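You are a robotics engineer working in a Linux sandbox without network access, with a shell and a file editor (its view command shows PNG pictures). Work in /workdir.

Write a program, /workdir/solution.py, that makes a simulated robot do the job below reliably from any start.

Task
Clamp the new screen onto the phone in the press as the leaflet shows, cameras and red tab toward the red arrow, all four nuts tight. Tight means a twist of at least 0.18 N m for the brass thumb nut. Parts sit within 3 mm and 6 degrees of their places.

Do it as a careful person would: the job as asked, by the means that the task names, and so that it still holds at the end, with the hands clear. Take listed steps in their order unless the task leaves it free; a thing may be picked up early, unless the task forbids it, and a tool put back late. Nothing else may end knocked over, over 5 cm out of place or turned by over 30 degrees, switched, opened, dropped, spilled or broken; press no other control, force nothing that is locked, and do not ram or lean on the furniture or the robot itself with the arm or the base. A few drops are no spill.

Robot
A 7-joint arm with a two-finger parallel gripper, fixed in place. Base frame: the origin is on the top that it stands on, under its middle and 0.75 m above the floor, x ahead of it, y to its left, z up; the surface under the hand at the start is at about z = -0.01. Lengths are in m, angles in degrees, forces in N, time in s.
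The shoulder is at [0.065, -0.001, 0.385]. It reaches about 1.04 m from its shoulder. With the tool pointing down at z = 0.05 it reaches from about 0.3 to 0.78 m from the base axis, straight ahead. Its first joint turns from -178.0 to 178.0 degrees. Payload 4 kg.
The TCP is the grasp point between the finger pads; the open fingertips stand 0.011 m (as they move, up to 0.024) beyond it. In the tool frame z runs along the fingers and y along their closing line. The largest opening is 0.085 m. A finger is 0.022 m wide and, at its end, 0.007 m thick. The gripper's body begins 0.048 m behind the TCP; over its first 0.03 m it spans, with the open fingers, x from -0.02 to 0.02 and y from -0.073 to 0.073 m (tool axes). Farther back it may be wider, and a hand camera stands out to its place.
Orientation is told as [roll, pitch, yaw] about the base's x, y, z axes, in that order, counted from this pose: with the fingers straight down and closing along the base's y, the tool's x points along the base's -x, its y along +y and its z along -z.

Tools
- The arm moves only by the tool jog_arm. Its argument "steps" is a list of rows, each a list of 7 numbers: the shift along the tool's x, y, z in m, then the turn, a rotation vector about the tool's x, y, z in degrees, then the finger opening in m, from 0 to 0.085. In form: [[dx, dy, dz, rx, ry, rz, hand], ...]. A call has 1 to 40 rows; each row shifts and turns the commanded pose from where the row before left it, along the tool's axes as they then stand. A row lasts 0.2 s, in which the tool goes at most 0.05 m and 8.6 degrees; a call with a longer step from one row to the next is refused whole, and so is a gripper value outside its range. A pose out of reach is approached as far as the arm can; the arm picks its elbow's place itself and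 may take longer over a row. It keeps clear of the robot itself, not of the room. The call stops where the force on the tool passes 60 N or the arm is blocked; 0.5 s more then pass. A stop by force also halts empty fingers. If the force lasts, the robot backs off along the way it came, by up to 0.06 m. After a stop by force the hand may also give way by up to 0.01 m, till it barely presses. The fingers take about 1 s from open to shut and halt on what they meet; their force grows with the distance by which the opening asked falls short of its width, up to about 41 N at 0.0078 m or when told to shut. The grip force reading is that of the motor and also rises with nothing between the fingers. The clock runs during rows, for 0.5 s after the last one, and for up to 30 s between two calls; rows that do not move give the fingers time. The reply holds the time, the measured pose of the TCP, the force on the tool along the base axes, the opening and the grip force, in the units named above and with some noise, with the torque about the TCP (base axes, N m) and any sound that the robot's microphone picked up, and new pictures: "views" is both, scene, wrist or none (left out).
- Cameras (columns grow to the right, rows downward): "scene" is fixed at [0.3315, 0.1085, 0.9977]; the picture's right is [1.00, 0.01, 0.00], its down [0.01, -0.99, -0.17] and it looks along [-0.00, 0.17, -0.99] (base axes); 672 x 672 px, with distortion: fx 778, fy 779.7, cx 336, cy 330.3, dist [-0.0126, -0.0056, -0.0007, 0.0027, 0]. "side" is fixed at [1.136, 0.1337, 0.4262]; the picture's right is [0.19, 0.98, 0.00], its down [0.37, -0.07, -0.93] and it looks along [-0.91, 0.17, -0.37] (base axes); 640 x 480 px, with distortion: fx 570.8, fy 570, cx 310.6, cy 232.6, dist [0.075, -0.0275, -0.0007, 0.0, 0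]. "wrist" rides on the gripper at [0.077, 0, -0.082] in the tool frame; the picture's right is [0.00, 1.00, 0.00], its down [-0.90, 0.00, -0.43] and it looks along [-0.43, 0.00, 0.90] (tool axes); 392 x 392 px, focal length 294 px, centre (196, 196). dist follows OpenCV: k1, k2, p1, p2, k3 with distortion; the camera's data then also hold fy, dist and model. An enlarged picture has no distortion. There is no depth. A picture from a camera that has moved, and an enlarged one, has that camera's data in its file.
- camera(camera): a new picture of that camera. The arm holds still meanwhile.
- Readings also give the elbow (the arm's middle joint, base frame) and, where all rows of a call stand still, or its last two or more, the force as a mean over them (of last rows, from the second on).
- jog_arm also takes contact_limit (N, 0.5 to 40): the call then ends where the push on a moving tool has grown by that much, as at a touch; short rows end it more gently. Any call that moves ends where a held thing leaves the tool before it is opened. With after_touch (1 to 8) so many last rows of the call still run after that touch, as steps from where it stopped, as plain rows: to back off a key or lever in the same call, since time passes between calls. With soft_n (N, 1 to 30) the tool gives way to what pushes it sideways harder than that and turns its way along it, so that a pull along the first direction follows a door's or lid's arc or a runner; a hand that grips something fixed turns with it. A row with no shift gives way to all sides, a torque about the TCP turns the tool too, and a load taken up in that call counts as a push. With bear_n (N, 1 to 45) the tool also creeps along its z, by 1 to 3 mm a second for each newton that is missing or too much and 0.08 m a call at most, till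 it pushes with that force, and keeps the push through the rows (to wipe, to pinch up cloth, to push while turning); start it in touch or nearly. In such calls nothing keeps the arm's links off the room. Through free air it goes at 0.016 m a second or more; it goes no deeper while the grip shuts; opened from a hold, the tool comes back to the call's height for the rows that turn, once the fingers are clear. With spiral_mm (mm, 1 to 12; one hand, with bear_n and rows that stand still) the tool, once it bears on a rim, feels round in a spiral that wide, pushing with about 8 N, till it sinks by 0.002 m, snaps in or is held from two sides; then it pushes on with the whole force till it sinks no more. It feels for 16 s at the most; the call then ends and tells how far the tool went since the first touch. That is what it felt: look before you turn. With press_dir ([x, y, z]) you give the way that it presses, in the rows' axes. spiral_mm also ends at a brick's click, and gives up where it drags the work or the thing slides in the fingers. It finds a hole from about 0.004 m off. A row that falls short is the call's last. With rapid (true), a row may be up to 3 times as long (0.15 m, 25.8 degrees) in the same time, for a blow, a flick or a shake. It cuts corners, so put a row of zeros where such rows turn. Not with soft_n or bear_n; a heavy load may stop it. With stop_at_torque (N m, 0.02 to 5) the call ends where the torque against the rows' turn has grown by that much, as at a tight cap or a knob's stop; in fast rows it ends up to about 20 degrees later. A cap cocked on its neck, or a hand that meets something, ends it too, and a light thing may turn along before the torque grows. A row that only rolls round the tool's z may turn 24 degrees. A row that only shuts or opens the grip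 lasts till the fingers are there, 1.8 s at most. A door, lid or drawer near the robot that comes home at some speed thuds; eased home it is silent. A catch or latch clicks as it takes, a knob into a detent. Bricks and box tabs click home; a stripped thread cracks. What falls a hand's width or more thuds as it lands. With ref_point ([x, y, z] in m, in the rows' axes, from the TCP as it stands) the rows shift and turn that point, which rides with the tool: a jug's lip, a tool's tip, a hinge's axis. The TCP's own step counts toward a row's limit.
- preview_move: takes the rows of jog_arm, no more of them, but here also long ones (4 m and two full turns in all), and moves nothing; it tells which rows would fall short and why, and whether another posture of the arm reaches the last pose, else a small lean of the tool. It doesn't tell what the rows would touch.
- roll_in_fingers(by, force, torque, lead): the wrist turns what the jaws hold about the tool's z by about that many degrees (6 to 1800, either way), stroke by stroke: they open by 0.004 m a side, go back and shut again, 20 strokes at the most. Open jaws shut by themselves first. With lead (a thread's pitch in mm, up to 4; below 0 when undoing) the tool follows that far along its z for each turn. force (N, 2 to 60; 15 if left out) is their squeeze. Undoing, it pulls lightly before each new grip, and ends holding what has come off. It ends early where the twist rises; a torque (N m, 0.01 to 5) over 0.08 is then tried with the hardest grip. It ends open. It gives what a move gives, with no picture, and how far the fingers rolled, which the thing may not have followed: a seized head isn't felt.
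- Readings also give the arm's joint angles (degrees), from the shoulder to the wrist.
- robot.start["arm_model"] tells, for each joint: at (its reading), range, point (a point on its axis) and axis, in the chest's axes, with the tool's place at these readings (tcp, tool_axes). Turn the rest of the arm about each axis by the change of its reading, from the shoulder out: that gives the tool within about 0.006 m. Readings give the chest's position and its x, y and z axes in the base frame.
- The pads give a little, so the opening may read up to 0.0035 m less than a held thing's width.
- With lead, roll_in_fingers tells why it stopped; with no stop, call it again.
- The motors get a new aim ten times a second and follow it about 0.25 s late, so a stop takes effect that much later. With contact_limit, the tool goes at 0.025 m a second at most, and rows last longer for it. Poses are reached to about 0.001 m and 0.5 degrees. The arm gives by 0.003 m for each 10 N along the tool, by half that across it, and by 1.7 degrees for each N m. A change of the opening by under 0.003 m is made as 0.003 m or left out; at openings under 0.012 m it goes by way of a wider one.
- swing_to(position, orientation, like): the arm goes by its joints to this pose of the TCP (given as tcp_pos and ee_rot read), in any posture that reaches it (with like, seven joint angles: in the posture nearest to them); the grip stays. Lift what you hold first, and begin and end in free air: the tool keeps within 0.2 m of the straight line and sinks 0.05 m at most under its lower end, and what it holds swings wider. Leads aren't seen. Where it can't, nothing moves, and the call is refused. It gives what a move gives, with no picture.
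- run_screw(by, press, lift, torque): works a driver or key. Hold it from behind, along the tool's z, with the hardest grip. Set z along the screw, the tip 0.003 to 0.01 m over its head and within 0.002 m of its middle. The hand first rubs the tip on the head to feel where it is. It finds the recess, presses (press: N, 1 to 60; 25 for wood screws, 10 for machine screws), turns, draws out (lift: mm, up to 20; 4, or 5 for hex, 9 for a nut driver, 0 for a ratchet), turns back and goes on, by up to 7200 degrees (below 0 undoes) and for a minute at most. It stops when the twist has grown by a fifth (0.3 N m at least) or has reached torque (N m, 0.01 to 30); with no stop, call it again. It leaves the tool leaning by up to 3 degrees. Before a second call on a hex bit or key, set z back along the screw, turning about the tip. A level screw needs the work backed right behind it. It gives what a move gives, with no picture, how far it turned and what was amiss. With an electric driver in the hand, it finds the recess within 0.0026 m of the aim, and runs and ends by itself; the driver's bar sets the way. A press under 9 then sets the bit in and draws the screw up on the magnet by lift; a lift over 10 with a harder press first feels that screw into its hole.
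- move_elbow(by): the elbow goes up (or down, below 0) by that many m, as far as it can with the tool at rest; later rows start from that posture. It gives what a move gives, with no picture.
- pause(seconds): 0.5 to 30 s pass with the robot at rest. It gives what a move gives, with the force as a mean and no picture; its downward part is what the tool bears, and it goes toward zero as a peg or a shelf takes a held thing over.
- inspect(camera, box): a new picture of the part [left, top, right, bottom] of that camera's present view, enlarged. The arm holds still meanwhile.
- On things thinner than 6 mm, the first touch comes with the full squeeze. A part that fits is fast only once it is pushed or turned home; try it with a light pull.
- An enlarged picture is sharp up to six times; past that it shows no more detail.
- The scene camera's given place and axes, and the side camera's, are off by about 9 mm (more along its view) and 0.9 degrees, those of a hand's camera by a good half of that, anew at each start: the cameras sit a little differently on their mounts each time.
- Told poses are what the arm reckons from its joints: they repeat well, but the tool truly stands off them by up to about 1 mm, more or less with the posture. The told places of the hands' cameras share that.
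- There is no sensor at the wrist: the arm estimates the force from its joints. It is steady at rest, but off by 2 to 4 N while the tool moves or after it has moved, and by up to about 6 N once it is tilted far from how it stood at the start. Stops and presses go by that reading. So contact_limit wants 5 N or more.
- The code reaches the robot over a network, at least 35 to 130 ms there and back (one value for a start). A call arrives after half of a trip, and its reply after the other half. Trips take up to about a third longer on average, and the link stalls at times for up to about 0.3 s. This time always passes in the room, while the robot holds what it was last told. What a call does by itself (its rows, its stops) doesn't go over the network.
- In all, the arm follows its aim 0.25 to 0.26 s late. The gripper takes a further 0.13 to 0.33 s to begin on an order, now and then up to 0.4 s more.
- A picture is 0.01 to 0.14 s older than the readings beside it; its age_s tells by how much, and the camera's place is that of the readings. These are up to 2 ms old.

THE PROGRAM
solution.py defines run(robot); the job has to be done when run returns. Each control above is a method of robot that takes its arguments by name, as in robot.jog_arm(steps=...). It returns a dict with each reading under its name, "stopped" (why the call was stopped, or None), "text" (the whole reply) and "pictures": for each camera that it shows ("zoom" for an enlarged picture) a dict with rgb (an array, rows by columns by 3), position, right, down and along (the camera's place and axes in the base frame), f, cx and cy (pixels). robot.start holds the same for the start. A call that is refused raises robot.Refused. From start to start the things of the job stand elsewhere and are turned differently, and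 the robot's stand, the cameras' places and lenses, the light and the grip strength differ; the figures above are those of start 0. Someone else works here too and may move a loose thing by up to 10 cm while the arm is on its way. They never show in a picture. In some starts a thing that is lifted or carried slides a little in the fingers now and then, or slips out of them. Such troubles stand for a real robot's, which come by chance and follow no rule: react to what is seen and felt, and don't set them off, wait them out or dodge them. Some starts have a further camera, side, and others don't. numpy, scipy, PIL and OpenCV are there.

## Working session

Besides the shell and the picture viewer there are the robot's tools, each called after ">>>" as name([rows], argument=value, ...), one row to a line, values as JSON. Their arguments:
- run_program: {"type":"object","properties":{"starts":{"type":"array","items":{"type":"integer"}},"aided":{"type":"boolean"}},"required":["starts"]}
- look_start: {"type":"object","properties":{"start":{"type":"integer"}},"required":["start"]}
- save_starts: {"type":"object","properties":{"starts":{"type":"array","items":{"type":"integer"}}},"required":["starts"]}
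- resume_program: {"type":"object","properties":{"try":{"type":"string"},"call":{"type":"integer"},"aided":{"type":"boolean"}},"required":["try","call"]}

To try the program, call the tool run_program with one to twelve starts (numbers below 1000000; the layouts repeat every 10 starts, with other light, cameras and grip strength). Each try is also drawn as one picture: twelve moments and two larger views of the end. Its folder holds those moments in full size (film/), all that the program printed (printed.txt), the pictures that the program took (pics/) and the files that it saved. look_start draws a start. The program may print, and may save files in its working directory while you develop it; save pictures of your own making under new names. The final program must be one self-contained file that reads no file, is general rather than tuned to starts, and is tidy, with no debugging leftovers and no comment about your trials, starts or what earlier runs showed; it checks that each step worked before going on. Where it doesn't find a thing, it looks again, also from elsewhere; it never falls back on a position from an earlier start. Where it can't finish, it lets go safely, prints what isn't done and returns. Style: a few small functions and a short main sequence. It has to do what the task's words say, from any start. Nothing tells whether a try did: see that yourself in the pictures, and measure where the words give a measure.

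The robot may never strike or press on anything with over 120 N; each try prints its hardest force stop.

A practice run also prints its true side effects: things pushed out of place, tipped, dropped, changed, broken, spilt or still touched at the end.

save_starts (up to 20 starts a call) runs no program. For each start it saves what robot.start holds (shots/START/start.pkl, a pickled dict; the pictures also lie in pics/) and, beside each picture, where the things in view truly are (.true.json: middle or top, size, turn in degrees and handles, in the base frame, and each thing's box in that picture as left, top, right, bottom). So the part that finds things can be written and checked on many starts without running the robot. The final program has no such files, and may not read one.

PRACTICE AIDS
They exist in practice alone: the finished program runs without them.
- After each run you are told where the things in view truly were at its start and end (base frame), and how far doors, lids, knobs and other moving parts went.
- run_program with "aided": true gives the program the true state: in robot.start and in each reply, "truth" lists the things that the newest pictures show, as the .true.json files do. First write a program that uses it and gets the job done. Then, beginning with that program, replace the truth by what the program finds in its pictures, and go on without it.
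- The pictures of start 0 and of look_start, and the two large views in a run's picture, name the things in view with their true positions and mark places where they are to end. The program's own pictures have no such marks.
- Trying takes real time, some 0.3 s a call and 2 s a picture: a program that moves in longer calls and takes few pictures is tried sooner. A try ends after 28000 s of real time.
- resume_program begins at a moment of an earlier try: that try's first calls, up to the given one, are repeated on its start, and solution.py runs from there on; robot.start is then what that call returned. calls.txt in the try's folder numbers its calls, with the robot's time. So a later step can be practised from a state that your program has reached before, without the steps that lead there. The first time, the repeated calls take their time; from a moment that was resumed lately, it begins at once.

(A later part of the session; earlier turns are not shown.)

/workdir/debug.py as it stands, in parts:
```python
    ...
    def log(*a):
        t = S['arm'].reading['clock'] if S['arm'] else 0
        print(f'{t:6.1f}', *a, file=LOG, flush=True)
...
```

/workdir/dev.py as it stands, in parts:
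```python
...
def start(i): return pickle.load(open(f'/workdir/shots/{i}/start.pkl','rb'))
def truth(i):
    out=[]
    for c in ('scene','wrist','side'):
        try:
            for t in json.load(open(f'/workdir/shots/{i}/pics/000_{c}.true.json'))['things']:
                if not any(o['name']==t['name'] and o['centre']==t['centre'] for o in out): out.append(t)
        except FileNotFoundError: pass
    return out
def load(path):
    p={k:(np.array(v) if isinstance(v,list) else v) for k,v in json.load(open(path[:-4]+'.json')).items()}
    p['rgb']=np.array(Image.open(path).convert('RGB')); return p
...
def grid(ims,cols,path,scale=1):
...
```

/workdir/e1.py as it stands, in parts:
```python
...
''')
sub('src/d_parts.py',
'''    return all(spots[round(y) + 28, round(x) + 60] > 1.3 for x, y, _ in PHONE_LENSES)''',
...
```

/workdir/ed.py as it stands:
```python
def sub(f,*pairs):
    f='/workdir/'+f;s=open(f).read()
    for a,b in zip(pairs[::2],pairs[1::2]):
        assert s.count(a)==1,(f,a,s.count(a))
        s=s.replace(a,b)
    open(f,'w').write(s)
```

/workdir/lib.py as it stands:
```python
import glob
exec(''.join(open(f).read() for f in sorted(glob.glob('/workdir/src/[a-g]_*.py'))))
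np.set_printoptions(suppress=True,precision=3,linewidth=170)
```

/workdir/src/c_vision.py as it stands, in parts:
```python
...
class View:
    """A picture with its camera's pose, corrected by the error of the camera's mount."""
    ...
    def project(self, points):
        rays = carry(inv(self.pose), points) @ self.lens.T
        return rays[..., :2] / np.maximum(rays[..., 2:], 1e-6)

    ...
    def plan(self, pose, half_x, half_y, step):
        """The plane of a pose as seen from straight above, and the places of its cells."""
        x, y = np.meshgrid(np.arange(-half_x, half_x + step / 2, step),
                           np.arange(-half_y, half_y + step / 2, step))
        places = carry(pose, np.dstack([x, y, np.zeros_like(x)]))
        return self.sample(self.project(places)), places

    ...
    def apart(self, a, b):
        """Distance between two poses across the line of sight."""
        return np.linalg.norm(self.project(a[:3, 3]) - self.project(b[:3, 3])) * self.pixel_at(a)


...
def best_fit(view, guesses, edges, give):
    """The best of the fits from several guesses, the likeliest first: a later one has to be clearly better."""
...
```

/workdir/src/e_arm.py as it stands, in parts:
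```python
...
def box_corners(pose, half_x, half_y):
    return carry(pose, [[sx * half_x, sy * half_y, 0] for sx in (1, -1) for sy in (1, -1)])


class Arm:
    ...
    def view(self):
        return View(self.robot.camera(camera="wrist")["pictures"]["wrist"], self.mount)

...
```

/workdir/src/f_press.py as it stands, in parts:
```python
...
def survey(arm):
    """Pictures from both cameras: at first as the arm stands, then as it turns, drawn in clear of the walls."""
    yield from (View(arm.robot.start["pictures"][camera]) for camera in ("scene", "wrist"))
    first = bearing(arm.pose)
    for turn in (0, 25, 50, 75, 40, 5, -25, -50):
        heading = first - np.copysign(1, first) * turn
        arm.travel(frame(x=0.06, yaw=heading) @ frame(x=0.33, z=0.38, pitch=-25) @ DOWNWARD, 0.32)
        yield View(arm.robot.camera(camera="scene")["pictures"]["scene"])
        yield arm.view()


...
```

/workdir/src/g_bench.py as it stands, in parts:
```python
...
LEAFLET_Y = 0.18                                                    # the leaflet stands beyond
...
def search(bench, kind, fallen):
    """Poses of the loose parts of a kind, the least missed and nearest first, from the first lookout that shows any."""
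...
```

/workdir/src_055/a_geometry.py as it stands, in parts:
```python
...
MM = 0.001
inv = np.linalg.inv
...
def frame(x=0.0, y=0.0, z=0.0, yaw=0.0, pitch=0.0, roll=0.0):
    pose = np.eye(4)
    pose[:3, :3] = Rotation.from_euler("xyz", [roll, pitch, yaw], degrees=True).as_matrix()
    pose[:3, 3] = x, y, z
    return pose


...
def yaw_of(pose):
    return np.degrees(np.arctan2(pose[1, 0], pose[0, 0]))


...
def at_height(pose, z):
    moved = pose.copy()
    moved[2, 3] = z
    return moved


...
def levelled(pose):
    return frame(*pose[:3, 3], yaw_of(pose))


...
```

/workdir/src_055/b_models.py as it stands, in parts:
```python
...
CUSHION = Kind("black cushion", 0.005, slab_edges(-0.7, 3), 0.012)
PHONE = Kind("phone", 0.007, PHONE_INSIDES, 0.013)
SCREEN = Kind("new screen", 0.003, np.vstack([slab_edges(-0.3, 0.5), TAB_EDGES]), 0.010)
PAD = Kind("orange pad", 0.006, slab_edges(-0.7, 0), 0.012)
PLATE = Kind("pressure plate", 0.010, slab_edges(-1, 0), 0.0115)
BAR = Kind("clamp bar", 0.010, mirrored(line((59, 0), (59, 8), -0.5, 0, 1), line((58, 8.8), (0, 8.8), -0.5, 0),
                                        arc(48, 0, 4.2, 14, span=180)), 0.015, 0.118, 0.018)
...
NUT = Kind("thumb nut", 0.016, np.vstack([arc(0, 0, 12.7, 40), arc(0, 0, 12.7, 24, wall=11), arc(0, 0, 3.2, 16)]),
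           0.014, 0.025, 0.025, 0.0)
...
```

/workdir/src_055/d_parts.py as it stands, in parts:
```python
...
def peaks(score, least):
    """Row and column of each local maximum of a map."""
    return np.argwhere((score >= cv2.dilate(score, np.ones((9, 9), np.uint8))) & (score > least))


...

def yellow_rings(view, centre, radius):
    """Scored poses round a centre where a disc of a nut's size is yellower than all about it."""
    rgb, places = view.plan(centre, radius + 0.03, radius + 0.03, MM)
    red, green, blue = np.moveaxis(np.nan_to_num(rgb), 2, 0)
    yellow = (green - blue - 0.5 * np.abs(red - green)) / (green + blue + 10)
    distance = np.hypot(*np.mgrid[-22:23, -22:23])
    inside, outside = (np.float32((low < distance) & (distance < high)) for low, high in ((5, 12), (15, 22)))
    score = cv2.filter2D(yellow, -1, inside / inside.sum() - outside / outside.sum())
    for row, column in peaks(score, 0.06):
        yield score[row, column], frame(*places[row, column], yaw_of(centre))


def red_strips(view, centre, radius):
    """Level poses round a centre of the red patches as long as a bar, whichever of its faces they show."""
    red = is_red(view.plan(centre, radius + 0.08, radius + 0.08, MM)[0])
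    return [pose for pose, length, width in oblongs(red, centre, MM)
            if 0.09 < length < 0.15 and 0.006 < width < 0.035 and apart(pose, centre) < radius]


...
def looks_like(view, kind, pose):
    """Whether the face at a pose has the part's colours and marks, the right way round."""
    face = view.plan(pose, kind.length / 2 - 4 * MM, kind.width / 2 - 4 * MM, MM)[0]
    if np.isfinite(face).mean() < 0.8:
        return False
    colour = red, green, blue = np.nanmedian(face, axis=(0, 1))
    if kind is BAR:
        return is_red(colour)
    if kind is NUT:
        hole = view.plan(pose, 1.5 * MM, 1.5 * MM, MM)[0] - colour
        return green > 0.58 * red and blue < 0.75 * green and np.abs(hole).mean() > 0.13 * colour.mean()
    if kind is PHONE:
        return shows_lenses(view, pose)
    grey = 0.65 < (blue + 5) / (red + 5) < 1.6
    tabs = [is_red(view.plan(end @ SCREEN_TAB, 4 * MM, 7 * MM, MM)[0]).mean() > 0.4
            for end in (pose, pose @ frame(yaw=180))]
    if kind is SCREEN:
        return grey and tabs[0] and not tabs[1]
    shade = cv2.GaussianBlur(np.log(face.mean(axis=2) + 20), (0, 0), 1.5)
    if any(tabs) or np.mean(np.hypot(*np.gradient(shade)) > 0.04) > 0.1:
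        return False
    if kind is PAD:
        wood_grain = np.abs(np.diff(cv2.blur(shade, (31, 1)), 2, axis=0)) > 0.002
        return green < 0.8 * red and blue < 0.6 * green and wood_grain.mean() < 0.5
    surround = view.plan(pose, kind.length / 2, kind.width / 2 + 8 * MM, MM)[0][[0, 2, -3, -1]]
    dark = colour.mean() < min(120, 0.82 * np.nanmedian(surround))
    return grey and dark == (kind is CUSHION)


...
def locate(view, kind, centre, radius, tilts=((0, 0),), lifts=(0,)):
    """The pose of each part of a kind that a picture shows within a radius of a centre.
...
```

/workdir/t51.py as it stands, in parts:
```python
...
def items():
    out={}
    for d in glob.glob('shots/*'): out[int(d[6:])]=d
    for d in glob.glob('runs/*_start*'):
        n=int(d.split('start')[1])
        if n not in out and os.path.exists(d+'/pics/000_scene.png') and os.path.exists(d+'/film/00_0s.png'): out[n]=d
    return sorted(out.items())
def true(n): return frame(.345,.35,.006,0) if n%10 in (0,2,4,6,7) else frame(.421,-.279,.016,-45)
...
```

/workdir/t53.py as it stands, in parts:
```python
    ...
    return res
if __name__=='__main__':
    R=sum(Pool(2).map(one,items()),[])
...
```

>>> run_program(starts=[1010,75,1018,1017,1009])

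```text
start 1010: the program ran to its end; ended at 65 s after 48 calls; force stops 0; side effects: none; picture: runs/062_start1010/film.png
truly, at the start (base frame, m): black rubber cushion middle [0.134, 0.414, 0.003], turned -1.0 degrees; screenless phone middle [0.132, 0.322, 0.004], turned -1.0 degrees; new screen middle [0.13, 0.234, 0.002], turned -1.0 degrees; orange silicone pad middle [0.58, 0.198, 0.003], turned 9.0 degrees; pressure plate middle [0.566, 0.285, 0.005], turned 9.0 degrees; red clamp bar middle [0.554, 0.364, 0.005], turned 9.0 degrees; red clamp bar middle [0.545, 0.417, 0.005], turned 9.0 degrees; brass thumb nut middle [0.263, 0.461, -0.002], turned 42.0 degrees; brass thumb nut middle [0.419, 0.463, -0.002], turned -123.0 degrees; brass thumb nut middle [0.359, 0.181, -0.002], turned -174.0 degrees; brass thumb nut middle [0.318, 0.24, -0.002], turned -26.0 degrees; grey press parts mat middle [0.563, 0.301, -0.005], turned 9.0 degrees; screen press leaflet middle [0.328, 0.619, 0.123], turned 2.0 degrees; return label middle [0.75, 0.434, 0.043], turned 0.0 degrees; wall charger middle [0.747, 0.342, 0.001], turned 0.0 degrees; steel label block middle [0.75, 0.451, 0.016], turned 0.0 degrees
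truly, at the end (base frame, m): black rubber cushion middle [0.134, 0.414, 0.003], turned -1.0 degrees; screenless phone middle [0.132, 0.322, 0.004], turned -1.0 degrees; new screen middle [0.13, 0.234, 0.002], turned -1.0 degrees; orange silicone pad middle [0.58, 0.198, 0.003], turned 9.0 degrees; pressure plate middle [0.566, 0.285, 0.005], turned 9.0 degrees; red clamp bar middle [0.554, 0.364, 0.005], turned 9.0 degrees; red clamp bar middle [0.545, 0.417, 0.005], turned 9.0 degrees; brass thumb nut middle [0.263, 0.461, -0.002], turned 42.0 degrees; brass thumb nut middle [0.419, 0.463, -0.002], turned -123.0 degrees; brass thumb nut middle [0.359, 0.181, -0.002], turned -174.0 degrees; brass thumb nut middle [0.318, 0.24, -0.002], turned -26.0 degrees; screen press leaflet middle [0.328, 0.619, 0.123], turned 2.0 degrees; grey phone mat middle [0.132, 0.324, -0.005], turned -1.0 degrees; grey press parts mat middle [0.563, 0.301, -0.005], turned 9.0 degrees; wall charger middle [0.747, 0.342, 0.001], turned 0.0 degrees; return label middle [0.75, 0.434, 0.043], turned 0.0 degrees
Stopped because short run. Not done: cushion, phone, screen, pad, plate, bars, nuts, tightening.

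start 75: the program ran to its end; ended at 74 s after 52 calls; force stops 0; side effects: none; picture: runs/062_start75/film.png
truly, at the start (base frame, m): black rubber cushion middle [0.307, -0.118, 0.013], turned -43.0 degrees; screenless phone middle [0.244, -0.185, 0.014], turned -43.0 degrees; new screen middle [0.183, -0.249, 0.012], turned -43.0 degrees; orange silicone pad middle [0.479, -0.504, 0.013], turned -38.0 degrees; pressure plate middle [0.532, -0.434, 0.015], turned -38.0 degrees; red clamp bar middle [0.581, -0.371, 0.015], turned -38.0 degrees; red clamp bar middle [0.614, -0.328, 0.015], turned -38.0 degrees; brass thumb nut middle [0.414, -0.107, 0.008], turned -4.0 degrees; brass thumb nut middle [0.313, -0.364, 0.008], turned -16.0 degrees; brass thumb nut middle [0.364, -0.423, 0.008], turned -12.0 degrees; brass thumb nut middle [0.234, -0.363, 0.008], turned 137.0 degrees; screen press leaflet middle [0.623, -0.11, 0.133], turned -45.0 degrees
truly, at the end (base frame, m): black rubber cushion middle [0.307, -0.118, 0.013], turned -43.0 degrees; screenless phone middle [0.244, -0.185, 0.014], turned -43.0 degrees; new screen middle [0.183, -0.249, 0.012], turned -43.0 degrees; orange silicone pad middle [0.479, -0.504, 0.013], turned -38.0 degrees; pressure plate middle [0.532, -0.434, 0.015], turned -38.0 degrees; red clamp bar middle [0.581, -0.371, 0.015], turned -38.0 degrees; red clamp bar middle [0.614, -0.328, 0.015], turned -38.0 degrees; brass thumb nut middle [0.414, -0.107, 0.008], turned -4.0 degrees; brass thumb nut middle [0.313, -0.364, 0.008], turned -16.0 degrees; brass thumb nut middle [0.364, -0.423, 0.008], turned -12.0 degrees; brass thumb nut middle [0.234, -0.363, 0.008], turned 137.0 degrees; grey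 press parts mat middle [0.542, -0.422, 0.005], turned -38.0 degrees; screen press leaflet middle [0.623, -0.11, 0.133], turned -45.0 degrees; grey phone mat middle [0.245, -0.183, 0.005], turned -43.0 degrees; wall charger middle [0.699, -0.569, 0.011], turned -45.0 degrees; return label middle [0.766, -0.506, 0.053], turned -45.0 degrees
Stopped because short run. Not done: cushion, phone, screen, pad, plate, bars, nuts, tightening.

start 1018: the program ran to its end; ended at 71 s after 50 calls; force stops 0; side effects: none; picture: runs/062_start1018/film.png
truly, at the start (base frame, m): black rubber cushion middle [0.277, -0.107, 0.013], turned -48.0 degrees; screenless phone middle [0.209, -0.169, 0.014], turned -48.0 degrees; new screen middle [0.144, -0.228, 0.012], turned -48.0 degrees; orange silicone pad middle [0.464, -0.519, 0.013], turned -41.0 degrees; pressure plate middle [0.523, -0.453, 0.015], turned -41.0 degrees; red clamp bar middle [0.576, -0.393, 0.015], turned -41.0 degrees; red clamp bar middle [0.611, -0.353, 0.015], turned -41.0 degrees; brass thumb nut middle [0.281, -0.308, 0.008], turned -128.0 degrees; brass thumb nut middle [0.423, -0.121, 0.008], turned 112.0 degrees; brass thumb nut middle [0.484, -0.203, 0.008], turned 64.0 degrees; brass thumb nut middle [0.34, -0.383, 0.008], turned -3.0 degrees; screen press leaflet middle [0.578, -0.062, 0.133], turned -46.0 degrees
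truly, at the end (base frame, m): black rubber cushion middle [0.277, -0.107, 0.013], turned -48.0 degrees; screenless phone middle [0.209, -0.169, 0.014], turned -48.0 degrees; new screen middle [0.144, -0.228, 0.012], turned -48.0 degrees; orange silicone pad middle [0.464, -0.519, 0.013], turned -41.0 degrees; pressure plate middle [0.523, -0.453, 0.015], turned -41.0 degrees; red clamp bar middle [0.576, -0.393, 0.015], turned -41.0 degrees; red clamp bar middle [0.611, -0.353, 0.015], turned -41.0 degrees; brass thumb nut middle [0.281, -0.308, 0.008], turned -128.0 degrees; brass thumb nut middle [0.423, -0.121, 0.008], turned 112.0 degrees; brass thumb nut middle [0.484, -0.203, 0.008], turned 64.0 degrees; brass thumb nut middle [0.34, -0.383, 0.008], turned -3.0 degrees; grey press parts mat middle [0.533, -0.441, 0.005], turned -41.0 degrees; screen press leaflet middle [0.578, -0.062, 0.133], turned -46.0 degrees; grey phone mat middle [0.211, -0.167, 0.005], turned -48.0 degrees; wall charger middle [0.699, -0.569, 0.011], turned -45.0 degrees; return label middle [0.766, -0.506, 0.053], turned -45.0 degrees
Stopped because short run. Not done: cushion, phone, screen, pad, plate, bars, nuts, tightening.

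start 1017: the program ran to its end; ended at 18 s after 21 calls; force stops 0; side effects: none; picture: runs/062_start1017/film.png
truly, at the start (base frame, m): black rubber cushion middle [0.151, 0.435, 0.003], turned -19.0 degrees; screenless phone middle [0.122, 0.348, 0.004], turned -19.0 degrees; new screen middle [0.094, 0.264, 0.002], turned -19.0 degrees; orange silicone pad middle [0.533, 0.204, 0.003], turned -5.0 degrees; pressure plate middle [0.541, 0.292, 0.005], turned -5.0 degrees; red clamp bar middle [0.548, 0.372, 0.005], turned -5.0 degrees; red clamp bar middle [0.553, 0.425, 0.005], turned -5.0 degrees; brass thumb nut middle [0.406, 0.22, -0.002], turned -87.0 degrees; brass thumb nut middle [0.288, 0.234, -0.002], turned 153.0 degrees; brass thumb nut middle [0.412, 0.151, -0.002], turned -64.0 degrees; brass thumb nut middle [0.349, 0.148, -0.002], turned 5.0 degrees; grey phone mat middle [0.122, 0.35, -0.005], turned -19.0 degrees; screen box middle [-0.18, 0.425, 0.015], turned -4.0 degrees
truly, at the end (base frame, m): black rubber cushion middle [0.151, 0.435, 0.003], turned -19.0 degrees; screenless phone middle [0.122, 0.348, 0.004], turned -19.0 degrees; new screen middle [0.094, 0.264, 0.002], turned -19.0 degrees; orange silicone pad middle [0.533, 0.204, 0.003], turned -5.0 degrees; pressure plate middle [0.541, 0.292, 0.005], turned -5.0 degrees; red clamp bar middle [0.548, 0.372, 0.005], turned -5.0 degrees; red clamp bar middle [0.553, 0.425, 0.005], turned -5.0 degrees; brass thumb nut middle [0.406, 0.22, -0.002], turned -87.0 degrees; brass thumb nut middle [0.288, 0.234, -0.002], turned 153.0 degrees; brass thumb nut middle [0.412, 0.151, -0.002], turned -64.0 degrees; brass thumb nut middle [0.349, 0.148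, -0.002], turned 5.0 degrees; grey phone mat middle [0.122, 0.35, -0.005], turned -19.0 degrees; screen box middle [-0.18, 0.425, 0.015], turned -4.0 degrees
Stopped because the arm fell short of a pose. Not done: cushion, phone, screen, pad, plate, bars, nuts, tightening.

start 1009: the program ran to its end; ended at 74 s after 54 calls; force stops 0; side effects: none; picture: runs/062_start1009/film.png
truly, at the start (base frame, m): black rubber cushion middle [0.319, -0.068, 0.013], turned -32.0 degrees; screenless phone middle [0.27, -0.146, 0.014], turned -32.0 degrees; new screen middle [0.224, -0.221, 0.012], turned -32.0 degrees; orange silicone pad middle [0.439, -0.5, 0.013], turned -60.0 degrees; pressure plate middle [0.515, -0.457, 0.015], turned -60.0 degrees; red clamp bar middle [0.584, -0.417, 0.015], turned -60.0 degrees; red clamp bar middle [0.631, -0.39, 0.015], turned -60.0 degrees; brass thumb nut middle [0.473, -0.183, 0.008], turned 97.0 degrees; brass thumb nut middle [0.305, -0.314, 0.008], turned 154.0 degrees; brass thumb nut middle [0.354, -0.34, 0.008], turned 27.0 degrees; brass thumb nut middle [0.33, -0.411, 0.008], turned -62.0 degrees; yellow scrap dish middle [-0.125, -0.45, 0.018], turned 45.0 degrees; curing button middle [-0.269, -0.24, 0.073], slid to -0.0 (shut 0.0, open 0.002); grey phone mat middle [0.271, -0.144, 0.005], turned -32.0 degrees
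truly, at the end (base frame, m): black rubber cushion middle [0.319, -0.068, 0.013], turned -32.0 degrees; screenless phone middle [0.27, -0.146, 0.014], turned -32.0 degrees; new screen middle [0.224, -0.221, 0.012], turned -32.0 degrees; orange silicone pad middle [0.439, -0.5, 0.013], turned -60.0 degrees; pressure plate middle [0.515, -0.457, 0.015], turned -60.0 degrees; red clamp bar middle [0.584, -0.417, 0.015], turned -60.0 degrees; red clamp bar middle [0.631, -0.39, 0.015], turned -60.0 degrees; brass thumb nut middle [0.473, -0.183, 0.008], turned 97.0 degrees; brass thumb nut middle [0.305, -0.314, 0.008], turned 154.0 degrees; brass thumb nut middle [0.354, -0.34, 0.008], turned 27.0 degrees; brass thumb nut middle [0.33, -0.411, 0.008], turned -62.0 degrees; grey press parts mat middle [0.529, -0.449, 0.005], turned -60.0 degrees; grey phone mat middle [0.271, -0.144, 0.005], turned -32.0 degrees; screen press leaflet middle [0.642, -0.131, 0.133], turned -47.0 degrees; wall charger middle [0.699, -0.569, 0.011], turned -45.0 degrees; return label middle [0.767, -0.506, 0.053], turned -45.0 degrees
truly, parts that move: curing button slides from 0 (shut) to 2 (open) mm: -0 at the start, -0 to -0 on the way, -0 at the end; curing drawer slides from 0 (shut) to 150 (open) mm: 0 at the start, 0 to 0 on the way, 0 at the end
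Stopped because short run. Not done: cushion, phone, screen, pad, plate, bars, nuts, tightening.
```

```bash
cd /workdir && for s in 1017 1018; do echo == $s; head -42 runs/062_start$s/log.txt | grep -v '  fit' | cut -c1-175 | head -32; done; for s in 1010 75 1009; do grep -E 'SURVEY|PRESS' runs/062_start$s/log.txt | cut -c8-70 | tr -s ' ' | sed 's/SURVEY//; s/array//' | tr '\n' ';'; echo; done
```

```text
== 1017
   0.0 SURVEY 0 (array([349.3, 360.9,  -0.9]), 0)
   0.0 SURVEY 1 (array([337.4, 345.8,  10. ]), 0)
   3.7    mv   (33.2,328.9,380.0 y94.66 t25.00) True [ 0.3  0.  -0.3] [-0.1  0.1  0.1] [ 78 -11 -12 126  -6  39   7] [ 0.4 -0.3  0. ] 0.0853 
   3.7 SURVEY 2 (array([349.3, 360.9,  -0.9]), 0)
   3.7 SURVEY 3 None
   5.9    mv   (174.7,309.4,380.0 y69.66 t25.00) True [-0.3  1.1 -0. ] [-0.1  0.  -0.2] [ 67 -11  -1 127   0  39   1] [-0.3 -2.4  0.5] 0.0853 
   5.9 SURVEY 4 (array([349.3, 360.9,  -0.9]), 0)
   5.9 SURVEY 5 (array([341.3, 354.8,   4.6]), 0)
   8.0    mv   (294.7,232.0,380.0 y44.66 t25.00) True [-0.3 -0.4 -0.1] [ 0.1 -0.3  0.1] [ 56 -11   9 127   4  39  -4] [ 0.  -1.6 -1.3] 0.0853 
   8.0 SURVEY 6 (array([348.8, 357.6,  10. ]), 0)
   8.0 SURVEY 7 (array([344.7, 359.8, -12.2]), 0)
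  10.2    mv   (370.8,111.0,380.0 y19.66 t25.00) True [-0.  -0.2 -0.4] [0.1 0.  0.1] [ 42 -12  18 127   8  39  -9] [-1.  -1.1 -0.7] 0.0853 
  10.2 SURVEY 8 (array([349.3, 360.9,  -0.9]), 0)
  10.2 SURVEY 9 (array([346.1, 357.5,   4.6]), 0)
  12.5    mv   (250.9,269.2,380.0 y54.66 t25.00) True [-0.2 -0.4 -0.1] [-0.1  0.1 -0. ] [ 60 -11   4 127   2  39  -2] [ 0.1 -1.8 -0.8] 0.0853 
  12.5 SURVEY 10 (array([349.3, 360.9,  -0.9]), 0)
  12.5 SURVEY 11 (array([344.3, 354.8,   4.6]), 0)
  14.9    mv   (61.9,330.0,380.0 y89.66 t25.00) True [ 0.1 -0.7  0.3] [-0.3  0.  -0.1] [ 75 -11 -11 127  -4  39   5] [-0.5 -1.6 -1.1] 0.0853 
  14.9 SURVEY 12 (array([349.3, 360.9,  -0.9]), 0)
  14.9 SURVEY 13 None
  16.3    mv   (-103.3,286.8,380.0 y119.66 t25.00) False [-25.5 104.1 -11.8] [-8.4 -0.1 17. ] [ 83 -13 -13 128  -6  40   7] [-0.6 -1.  -0.8] 0.0853 
  17.1    mv   (-103.3,286.8,380.0 y119.66 t25.00) False [-25.3 104.5 -11.6] [-8.2 -0.  17.2] [ 83 -13 -13 128  -6  40   8] [-0.6 -1.2 -0.9] 0.0853 
  17.9    mv   (-103.3,286.8,380.0 y119.66 t25.00) False [-25.3 104.5 -11.6] [-8.2 -0.  17.2] [ 83 -13 -13 128  -6  40   8] [-0.5 -1.1 -0.9] 0.0853 
  17.9 END
== 1018
   0.0 SURVEY 0 (array([ 400.3, -268.3,   15.7]), -45)
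   0.0 SURVEY 1 None
   9.2    mv   (389.6,17.0,380.0 y2.95 t25.00) True [ 0.2  0.2 -0.6] [ 0.1 -0.1  0. ] [-13 -11 -12 126  -6  39   7] [ 0.4 -0.7 -0.4] 0.0853 
   9.2 SURVEY 2 (array([ 400.3, -268.3,   15.7]), -45)
   9.2 SURVEY 3 None
  11.3    mv   (365.9,-123.9,380.0 y-22.05 t25.00) True [-0.   0.6 -0.3] [ 0. -0. -0.] [-18 -11   3 127   1  39  -1] [ 1.4 -1.7 -0.2] 0.0853 
  11.3 SURVEY 4 (array([ 400.3, -268.3,   15.7]), -45)
  11.3 SURVEY 5 (array([ 422.2, -281. ,    1.3]), -45)
  13.4    mv   (284.9,-241.5,380.0 y-47.05 t25.00) True [ 0.2  0.2 -0.6] [0.1 0.1 0. ] [-16 -13  24 127  12  40 -13] [ 1.1  1.2 -0.2] 0.0853 
  13.4 SURVEY 6 (array([ 400.3, -268.3,   15.7]), -45)
  13.4 SURVEY 7 (array([ 423. , -278.4,    5.2]), -45)
  15.4    mv   (161.7,-313.9,380.0 y-72.05 t25.00) True [ 0.4  0.1 -0.4] [0.1 0.  0.2] [-17 -18  40 128  25  43 -27] [ 1.2  1.2 -1.3] 0.0853 
  15.4 SURVEY 8 (array([ 400.3, -268.3,   15.7]), -45)
  15.4 SURVEY 9 (array([ 428.9, -275.2,   -2.6]), -45)
  18.6    mv   (323.4,-198.8,380.0 y-37.05 t25.00) True [ 0.3 -1.  -0.1] [-0.2 -0.2 -0. ] [  0 -14  28 127  15  41 -17] [ 1.5 -2.2 -0.8] 0.0853 
  18.6 SURVEY 10 (array([ 400.3, -268.3,   15.7]), -45)
  18.6 SURVEY 11 (array([ 423.2, -277.9,    9. ]), -45)
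  20.8    mv   (389.8,-11.8,380.0 y-2.05 t25.00) True [-0.2 -0.9  0. ] [-0.2  0.2  0. ] [ 16 -12  14 127   7  39  -9] [ 1.7 -1.3  1.2] 0.0853 
  20.8 SURVEY 12 (array([ 400.3, -268.3,   15.7]), -45)
  20.8 SURVEY 13 (array([ 420.9, -280.8,    9. ]), -45)
  22.9    mv   (351.5,154.7,380.0 y27.95 t25.00) True [-1.3 -1.3 -0.2] [-0.  -0.2  0. ] [ 33 -11   4 127   2  39  -2] [-0.1 -0.4 -0.7] 0.0853 
  22.9 SURVEY 14 (array([ 400.3, -268.3,   15.7]), -45)
  22.9 SURVEY 15 None
  24.9    mv   (258.8,263.4,380.0 y52.95 t25.00) True [-1.2 -0.5 -0. ] [-0.2 -0.2 -0.2] [ 44 -11  -6 127  -2  39   3] [ 1.9 -2.4 -0.6] 0.0853 
  24.9 SURVEY 16 (array([ 400.3, -268.3,   15.7]), -45)
  24.9 SURVEY 17 None
  29.6    mv   (447.0,-305.7,320.0 y-45.00 t0.00) True [-0.1 -0.3  1.3] [ 0.2 -0.2 -0.1] [-12  33  43  85 -23  71  13] [ 0.  -0.9 -1.4] 0.0853 
  30.5    mv   (447.0,-305.7,301.3 y-45.00 t0.00) True [ 0.6 -0.2  1.2] [ 0.1 -0.2 -0.2] [-12  34  42  86 -24  68  14] [ 1.  -0.5 -0.2] 0.0853 
  32.3    mv   (423.7,-282.4,191.3 y-45.00 t0.00) True [-0.1 -0.   0.4] [-0.3  0.1 -0.1] [-12  39  38 102 -31  49  21] [ 1.   0.3 -1.5] 0.0853 
  35.9    mv   (421.1,-282.6,191.3 y-125.00 t0.00) True [-0.4  0.   0.5] [ 0.3  0.1 -0.2] [ -2  46  58 103 -46  57 -45] [-0.3  0.5 -0.7] 0.0853 
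  39.2    mv   (370.6,-335.4,191.3 y-45.00 t0.00) True [ 0.3 -0.7  0.4] [-0.1 -0.   0.3] [-22  39  38 102 -31  49  30] [ 0.7 -0.7  0.2] 0.0853 
  43.0    mv   (423.4,-279.3,191.3 y55.00 t0.00) True [0.2 0.5 0.4] [-0.1 -0.   0. ] [-30  35  10 101  -8  43 100] [-0.1 -0.4 -1. ] 0.0853 
 0 None; 1 None; 2 None; 3 (([348. , 353.1, -18. ]), 0); 4 None; 5 (([346.4, 354.8, -12.1]), 0); 6 None; 7 None; 8 None; 9 None; 10 None; 11 None; 12 None; 13 (([347. , 352.3, -12.2]), 0); 14 None; 15 (([351.7, 349.7, -12.1]), 0); 16 None; 17 None;PRESS (345.5,350.7,5.9 y0.08 t0.00) [-1. -2.1 -5.1] [ 0.1 -0.1;
 0 (([ 428.6, -270.4, 5.4]), -44); 1 None; 2 (([ 428.6, -270.4, 5. ]), -44); 3 (([ 426.6, -275.4, 5.2]), -45); 4 (([ 428.6, -270.4, 5.3]), -44); 5 (([ 428.7, -275.4, 5.2]), -45); 6 (([ 428.6, -270.4, 5.4]), -44); 7 (([ 428.7, -276.4, 7.4]), -44); 8 (([ 428.6, -270.4, 5.4]), -44); 9 (([ 427.9, -278.4, 9. ]), -45); 10 (([ 428.8, -270.2, 4.6]), -44); 11 (([ 429.3, -276.4, 1.3]), -45); 12 (([ 428.9, -270.2, 4.6]), -44); 13 (([ 426.8, -274.7, 5.2]), -45); 14 (([ 428.8, -270.3, 4.8]), -44); 15 None; 16 (([ 428.8, -270.3, 4.7]), -44); 17 None;PRESS (421.4,-280.4,16.5 y-45.08 t0.00) [ 0.7 3.2 -5.7] [0.2 0;
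 0 (([ 422.9, -279.3, -2.9]), -46); 1 None; 2 (([ 422.5, -280. , -0. ]), -45); 3 None; 4 (([ 419.6, -280.8, 7.8]), -45); 5 (([ 426.5, -275.6, 9. ]), -45); 6 (([ 422.7, -279.3, -2.7]), -46); 7 (([ 422.9, -279.1, 11.7]), -46); 8 (([ 422.7, -279.3, -2.7]), -46); 9 (([ 421.2, -282.2, 12.7]), -45); 10 (([ 422.5, -280. , -0. ]), -45); 11 (([ 423.4, -278.9, 12.7]), -45); 12 (([ 422.5, -280. , -0. ]), -45); 13 None; 14 (([ 422.5, -280. , -0. ]), -45); 15 None; 16 (([ 422.5, -280. , -0. ]), -45); 17 None;PRESS (420.6,-278.7,15.5 y-45.07 t0.00) [-2.2 0.4 6.8] [ 0.2 ;
```

```bash
cd /workdir && python3 - <<'E'
from ed import sub
sub('src/f_press.py','''        heading = first - np.copysign(1, first) * turn
''','''        heading = np.clip(first - np.copysign(1, first) * turn, -90, 90)
''')
E
python3 -c "
import json;print(json.load(open('/workdir/shots/1000/pics/000_wrist.true.json'))['things'][0])"
cat > t54.py <<'E'
from dev import *
from lib import *
import glob
from multiprocessing import Pool
N={'black rubber cushion':CUSHION,'screenless phone':PHONE,'new screen':SCREEN,'orange silicone pad':PAD,'pressure plate':PLATE,'red clamp bar':BAR,'brass thumb nut':NUT}
def one(n):
    s=start(n); v=View(s['pictures']['wrist']); out=[]
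    tool=frame(*s['tcp_pos'],*s['ee_rot'][::-1])@frame(pitch=180)
    for t in json.load(open(f'shots/{n}/pics/000_wrist.true.json'))['things']:
        k=N.get(t['name'])
        if k is None: continue
        c=t['centre']; T=frame(c[0],c[1],c[2]+k.thickness/2,t.get('yaw_deg',t.get('turn_deg',t.get('turn',0))))
        px=v.project(box_corners(T,k.length/2+.01,k.width/2+.01))
        if px.min()<0 or px[:,0].max()>392 or px[:,1].max()>392: continue
        if px[:,1].max()>235 and (np.abs(px[:,0]-196).max()>60 or px[:,1].max()>340): continue
        found=locate(v,k,levelled(frame(*T[:3,3])),0.04)
        ok=any(apart(p,T)<.02 for p in found)
        wrong=[o.name for o in N.values() if o is not k and o.width==k.width and any(apart(p,T)<.02 for p in locate(v,o,at_height(frame(*T[:3,3]),T[2,3]),0.03))]
        out.append((n,k.name,ok,wrong,np.uint8(np.nan_to_num(v.plan(T,.08,.045,MM)[0]))))
    return out
if __name__=='__main__':
    R=sum(Pool(2).map(one,sorted(int(d[6:]) for d in glob.glob('shots/*'))),[])
    from collections import Counter
    print(Counter((r[1],r[2]) for r in R)); bad=[r for r in R if not r[2] or r[3]]
    print([r[:4] for r in bad])
    ims=[]
    for r in bad:
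        im=cv2.resize(r[4],None,fx=1.5,fy=1.5); cv2.putText(im,f'{r[0]} {r[3] or ""}',(2,14),0,.45,(0,255,0),1); ims.append(im)
    if ims: grid(ims,5,'v/a.png')
E
time python3 t54.py
```

```text
{'name': 'black rubber cushion', 'centre': [0.134, 0.414, 0.003], 'size': [0.124, 0.058, 0.005], 'yaw': -1.0, 'tilt': 0, 'foot_top_z': [0.0, 0.005]}
Counter({('thumb nut', True): 143, ('thumb nut', False): 69, ('clamp bar', True): 66, ('pressure plate', True): 28, ('orange pad', True): 22, ('phone', True): 13, ('new screen', True): 13, ('black cushion', True): 10, ('pressure plate', False): 4, ('black cushion', False): 2, ('orange pad', False): 2, ('phone', False): 1})
[(0, 'thumb nut', False, []), (0, 'thumb nut', False, []), (3, 'phone', False, []), (3, 'thumb nut', False, []), (4, 'thumb nut', False, []), (4, 'thumb nut', False, []), (5, 'thumb nut', False, []), (5, 'thumb nut', False, []), (7, 'thumb nut', False, []), (8, 'thumb nut', False, []), (8, 'thumb nut', False, []), (9, 'thumb nut', False, []), (10, 'thumb nut', False, []), (10, 'thumb nut', False, []), (13, 'thumb nut', False, []), (19, 'thumb nut', False, []), (1001, 'thumb nut', False, []), (1001, 'thumb nut', False, []), (1002, 'pressure plate', False, []), (1003, 'thumb nut', False, []), (1008, 'thumb nut', False, []), (1009, 'thumb nut', False, []), (1011, 'thumb nut', False, []), (1014, 'thumb nut', False, []), (1014, 'thumb nut', False, []), (1018, 'thumb nut', False, []), (1018, 'thumb nut', False, []), (1019, 'thumb nut', False, []), (1023, 'thumb nut', False, []), (1024, 'thumb nut', False, []), (1024, 'thumb nut', False, []), (1030, 'black cushion', False, []), (1030, 'thumb nut', False, []), (1031, 'thumb nut', False, []), (1032, 'thumb nut', False, []), (1032, 'thumb nut', False, []), (1033, 'thumb nut',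 False, []), (1034, 'pressure plate', False, []), (1036, 'thumb nut', False, []), (1039, 'thumb nut', False, []), (1041, 'pressure plate', False, []), (1042, 'thumb nut', False, []), (1044, 'thumb nut', False, []), (1044, 'thumb nut', False, []), (1044, 'thumb nut', False, []), (1046, 'orange pad', False, []), (1046, 'thumb nut', False, []), (1048, 'thumb nut', False, []), (1048, 'thumb nut', False, []), (1049, 'thumb nut', False, []), (1051, 'thumb nut', False, []), (1051, 'thumb nut', False, []), (1052, 'thumb nut', False, []), (1055, 'pressure plate', False, []), (1056, 'thumb nut', False, []), (1059, 'thumb nut', False, []), (1061, 'thumb nut', False, []), (1064, 'thumb nut', False, []), (1066, 'thumb nut', False, []), (1072, 'thumb nut', False, []), (1076, 'thumb nut', False, []), (1079, 'thumb nut', False, []), (1081, 'thumb nut', False, []), (1082, 'orange pad', False, []), (1082, 'thumb nut', False, []), (1085, 'thumb nut', False, []), (1085, 'thumb nut', False, []), (1088, 'thumb nut', False, []), (1089, 'thumb nut', False, []), (1092, 'thumb nut', False, []), (1093, 'thumb nut', False, []), (1095, 'thumb nut', False, []), (1096, 'black cushion', False, []), (1096, 'thumb nut', False, []), (1097, 'thumb nut', False, []), (1098, 'thumb nut', False, []), (1098, 'thumb nut', False, []), (1099, 'thumb nut', False, [])]
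real	1m37.017s
user	2m40.394s
sys	0m0.534s
```

View /workdir/v/a.png

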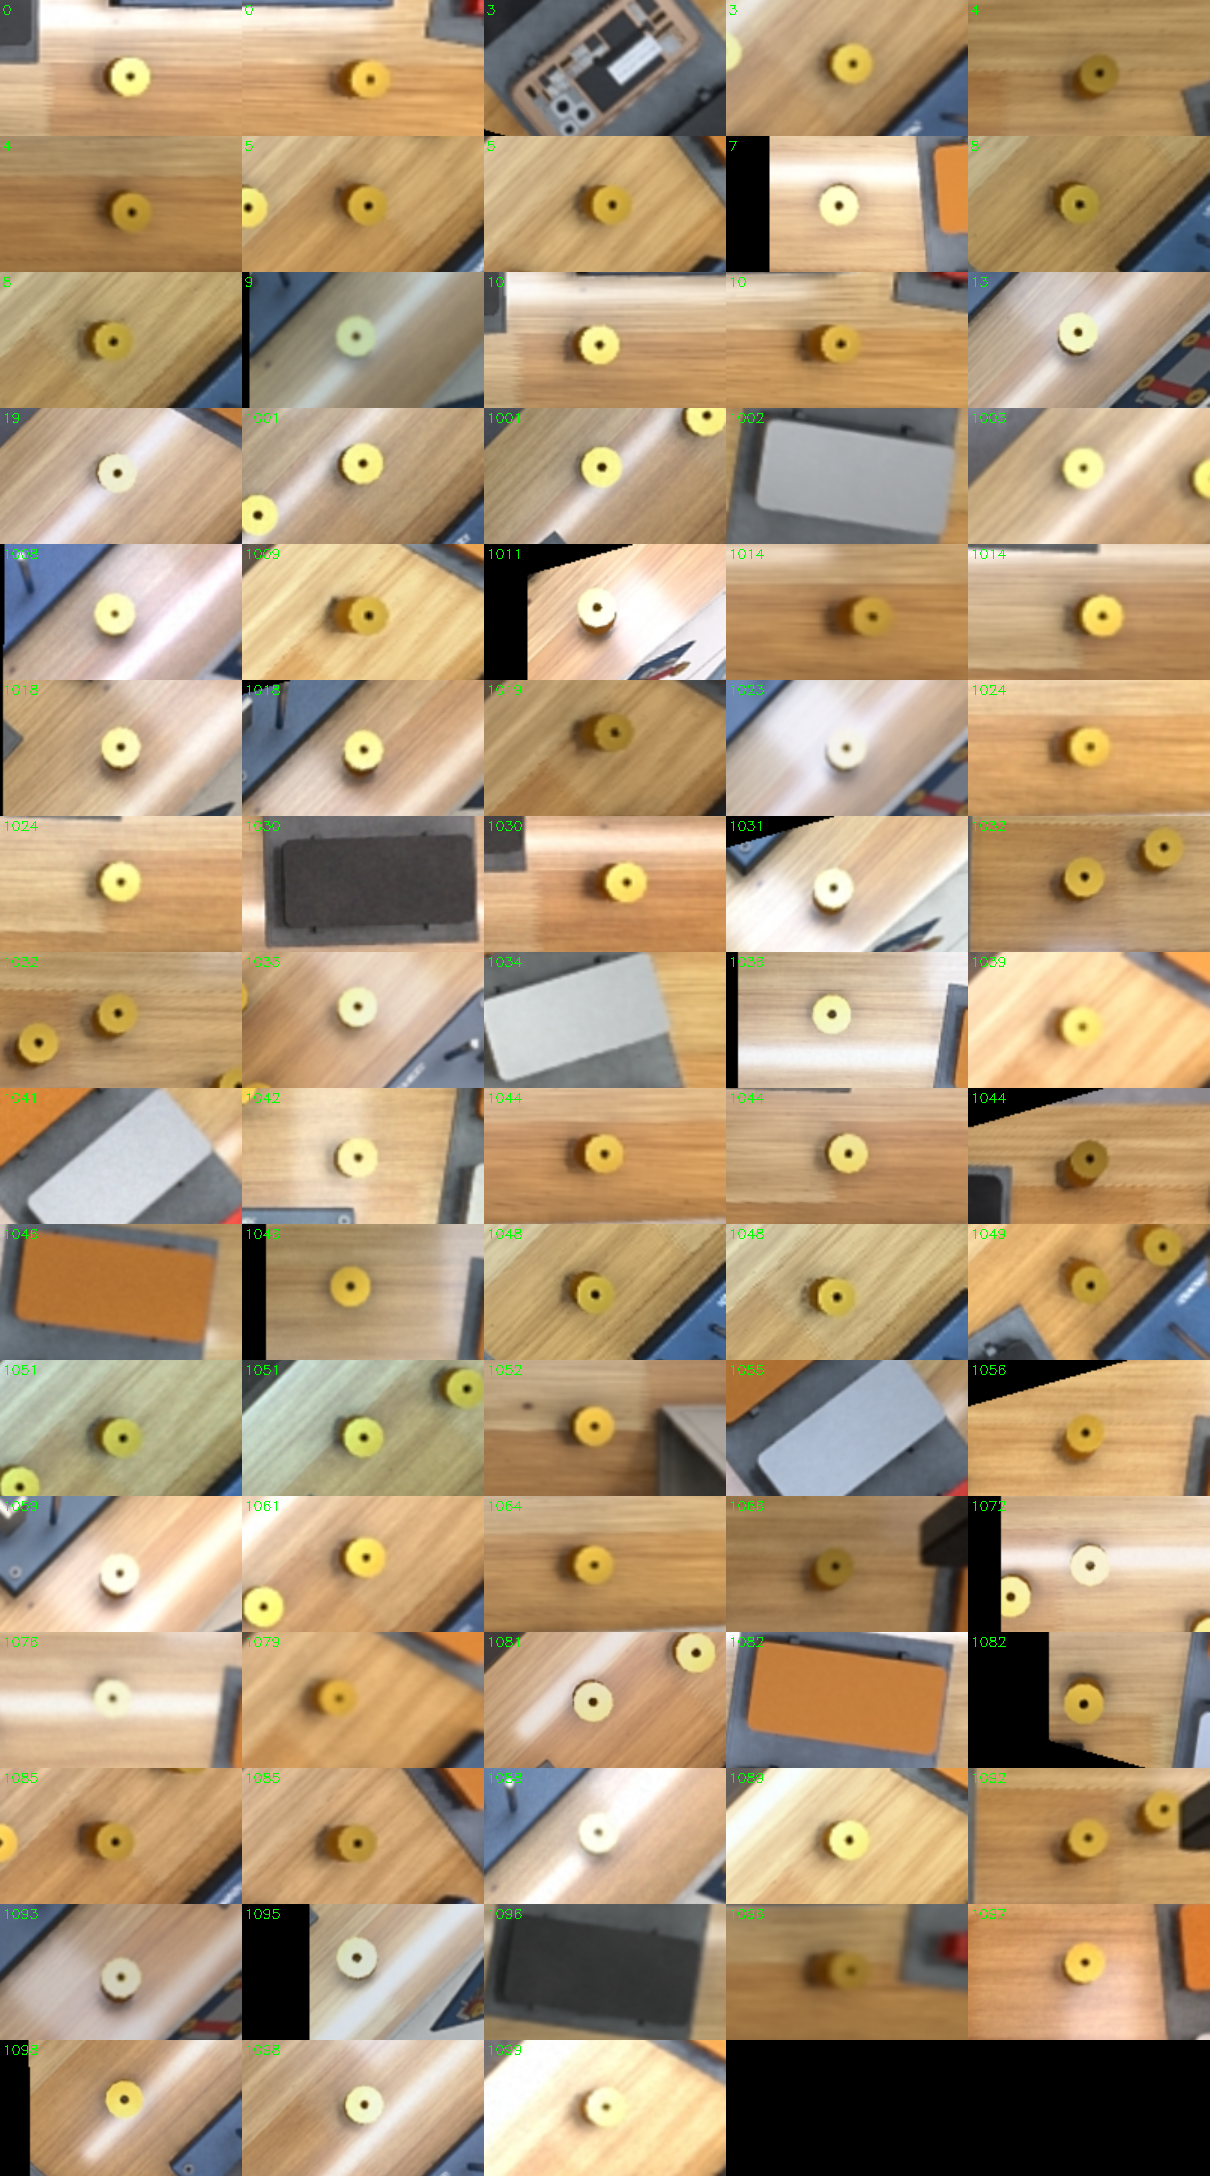

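```bash
cd /workdir && cat > looks.py <<'E'
import sys,glob,re
from collections import Counter,defaultdict
C=defaultdict(Counter); worst=[]
for d in sorted(sum((glob.glob(f'runs/{r}_start*') for r in sys.argv[1:]),[])):
    n=0
    for l in open(d+'/log.txt'):
        m=re.search(r'mv   \([-\d.]+,[-\d.]+,([\d.]+) ',l)
        if m and 280<float(m[1])<320: n+=1
        if 'PRESS' in l or 'INPLACE' in l: n=0
        m=re.search(r'FOUND ([a-z ]+) \(',l)
        if m:
            C[m[1]][n]+=1
            if n>4: worst.append((d[5:],m[1],n,l.split()[0]))
            n=0
for k,v in C.items(): print(k,sorted(v.items()))
print(worst)
E
python3 looks.py 029 041 048 056; grep -h "NOT IN PLACE" runs/0{29,41,48,56}_*/log.txt | cut -c8-80 | sort | uniq -c
```

```text
black cushion [(1, 41)]
phone [(1, 42)]
new screen [(1, 50)]
orange pad [(4, 41)]
pressure plate [(1, 43)]
clamp bar [(1, 91), (2, 2), (3, 2), (6, 1), (8, 1)]
thumb nut [(1, 111), (2, 28), (3, 21), (4, 4), (5, 1), (7, 2)]
[('029_start32', 'thumb nut', 7, '863.1'), ('029_start33', 'thumb nut', 5, '848.7'), ('029_start38', 'clamp bar', 6, '599.1'), ('041_start52', 'thumb nut', 7, '877.5'), ('048_start67', 'clamp bar', 8, '664.8')]
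     16 !! NOT IN PLACE clamp bar False
      1 !! NOT IN PLACE clamp bar [ 0.2 -1.1  6.7] [0.  0.  0.1]
      9 !! NOT IN PLACE new screen False
      1 !! NOT IN PLACE phone False
      2 !! NOT IN PLACE pressure plate False
      7 !! NOT IN PLACE thumb nut False
```

```bash
cd /workdir && python3 - <<'E'
from ed import sub
s=open('src/d_parts.py').read()
a=s.index('def yellow_rings'); b=s.index('def red_strips')
s=s[:a]+'''def holes(view, centre, radius):
    """Scored poses round a centre where a spot like a nut's hole is darker than the whole ring about it."""
    rgb, places = view.plan(centre, radius + 0.03, radius + 0.03, MM)
    shade = cv2.blur(np.log(np.nan_to_num(rgb[..., 1]) + 10), (3, 3))
    distance = np.hypot(*np.mgrid[-9:10, -9:10])
    score = cv2.erode(shade, np.uint8((6 < distance) & (distance < 9))) - shade
    for row, column in peaks(score, 0.1):
        yield score[row, column], frame(*places[row, column], yaw_of(centre))


'''+s[b:]
s=s.replace('yellow_rings(view','holes(view').replace('blue < 0.75 * green and np.abs(hole)','blue < green and np.abs(hole)')
open('src/d_parts.py','w').write(s)
E
cat > t55.py <<'E'
from dev import *
from lib import *
import glob,time
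from multiprocessing import Pool
def one(n):
    s=start(n); v=View(s['pictures']['wrist']); out=[]
    P=frame(.345,.35,.006,0) if n%10 in (0,2,4,6,7) else frame(.421,-.279,.016,-45)
    nuts=[frame(*t['centre'][:2],t['centre'][2]+.008) for t in truth(n) if 'nut' in t['name']]
    t0=time.time(); found=[p for p in locate(v,NUT,P,0.35) if (inv(P)@p)[1,3]<LEAFLET_Y]; dt=time.time()-t0
    crop=lambda T: np.uint8(np.nan_to_num(v.plan(T,.03,.03,.5*MM)[0]))
    for T in nuts:
        px=v.project(box_corners(T,.022,.022))
        if px.min()<0 or px[:,0].max()>392 or px[:,1].max()>392: continue
        if px[:,1].max()>235 and (np.abs(px[:,0]-196).max()>60 or px[:,1].max()>340): continue
        ok=any(apart(p,T)<.02 for p in found)
        c=sorted(holes(v,T,0.0),key=lambda c:apart(c[1],T))
        info=(round(float(c[0][0]),2),looks_like(v,NUT,c[0][1]),round(best_fit(v,[c[0][1]],NUT.edges,[5,5,.5,.02,.02,.02])[1],2)) if c else None
        out.append((n,'hit' if ok else 'miss',info,crop(T),dt))
    for p in found:
        if not any(apart(p,T)<.02 for T in nuts): out.append((n,'false',None,crop(p),dt))
    return out
if __name__=='__main__':
    R=sum(Pool(2).map(one,sorted(int(d[6:]) for d in glob.glob('shots/*'))),[])
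    from collections import Counter
    print(Counter(r[1] for r in R), max(r[4] for r in R)); bad=[r for r in R if r[1]!='hit']
    print(np.percentile([r[2][0] for r in R if r[2]],[0,1,5,50]), np.percentile([r[2][2] for r in R if r[2]],[0,1,5,10,50]))
    print([(r[0],r[1],r[2] and tuple(map(float,r[2]))) for r in bad])
    ims=[]
    for r in bad:
        im=r[3].copy(); cv2.putText(im,f'{r[0]} {r[1]}',(2,14),0,.45,(0,255,0),1); ims.append(im)
    if ims: grid(ims,10,'v/a.png')
E
time python3 t55.py
```

```text
Counter({'hit': 200, 'miss': 13, 'false': 1}) 3.041053295135498
[0.1   0.146 0.752 1.38 ] [0.25 0.35 0.56 0.64 0.81]
[(1001, 'miss', (1.75, 1.0, 0.56)), (1001, 'miss', (1.85, 1.0, 0.61)), (1003, 'miss', (0.92, 1.0, 0.62)), (1008, 'miss', (0.89, 1.0, 0.51)), (1014, 'miss', (1.01, 1.0, 0.57)), (1023, 'miss', (0.76, 1.0, 0.46)), (1030, 'false', None), (1046, 'miss', (1.18, 1.0, 0.56)), (1049, 'miss', (1.62, 1.0, 0.56)), (1076, 'miss', (0.71, 1.0, 0.56)), (1082, 'miss', (2.04, 1.0, 0.56)), (1088, 'miss', (0.6, 1.0, 0.42)), (1095, 'miss', (0.14, 1.0, 0.25)), (1098, 'miss', (1.16, 1.0, 0.59))]
real	0m56.069s
user	1m39.123s
sys	0m1.259s
```

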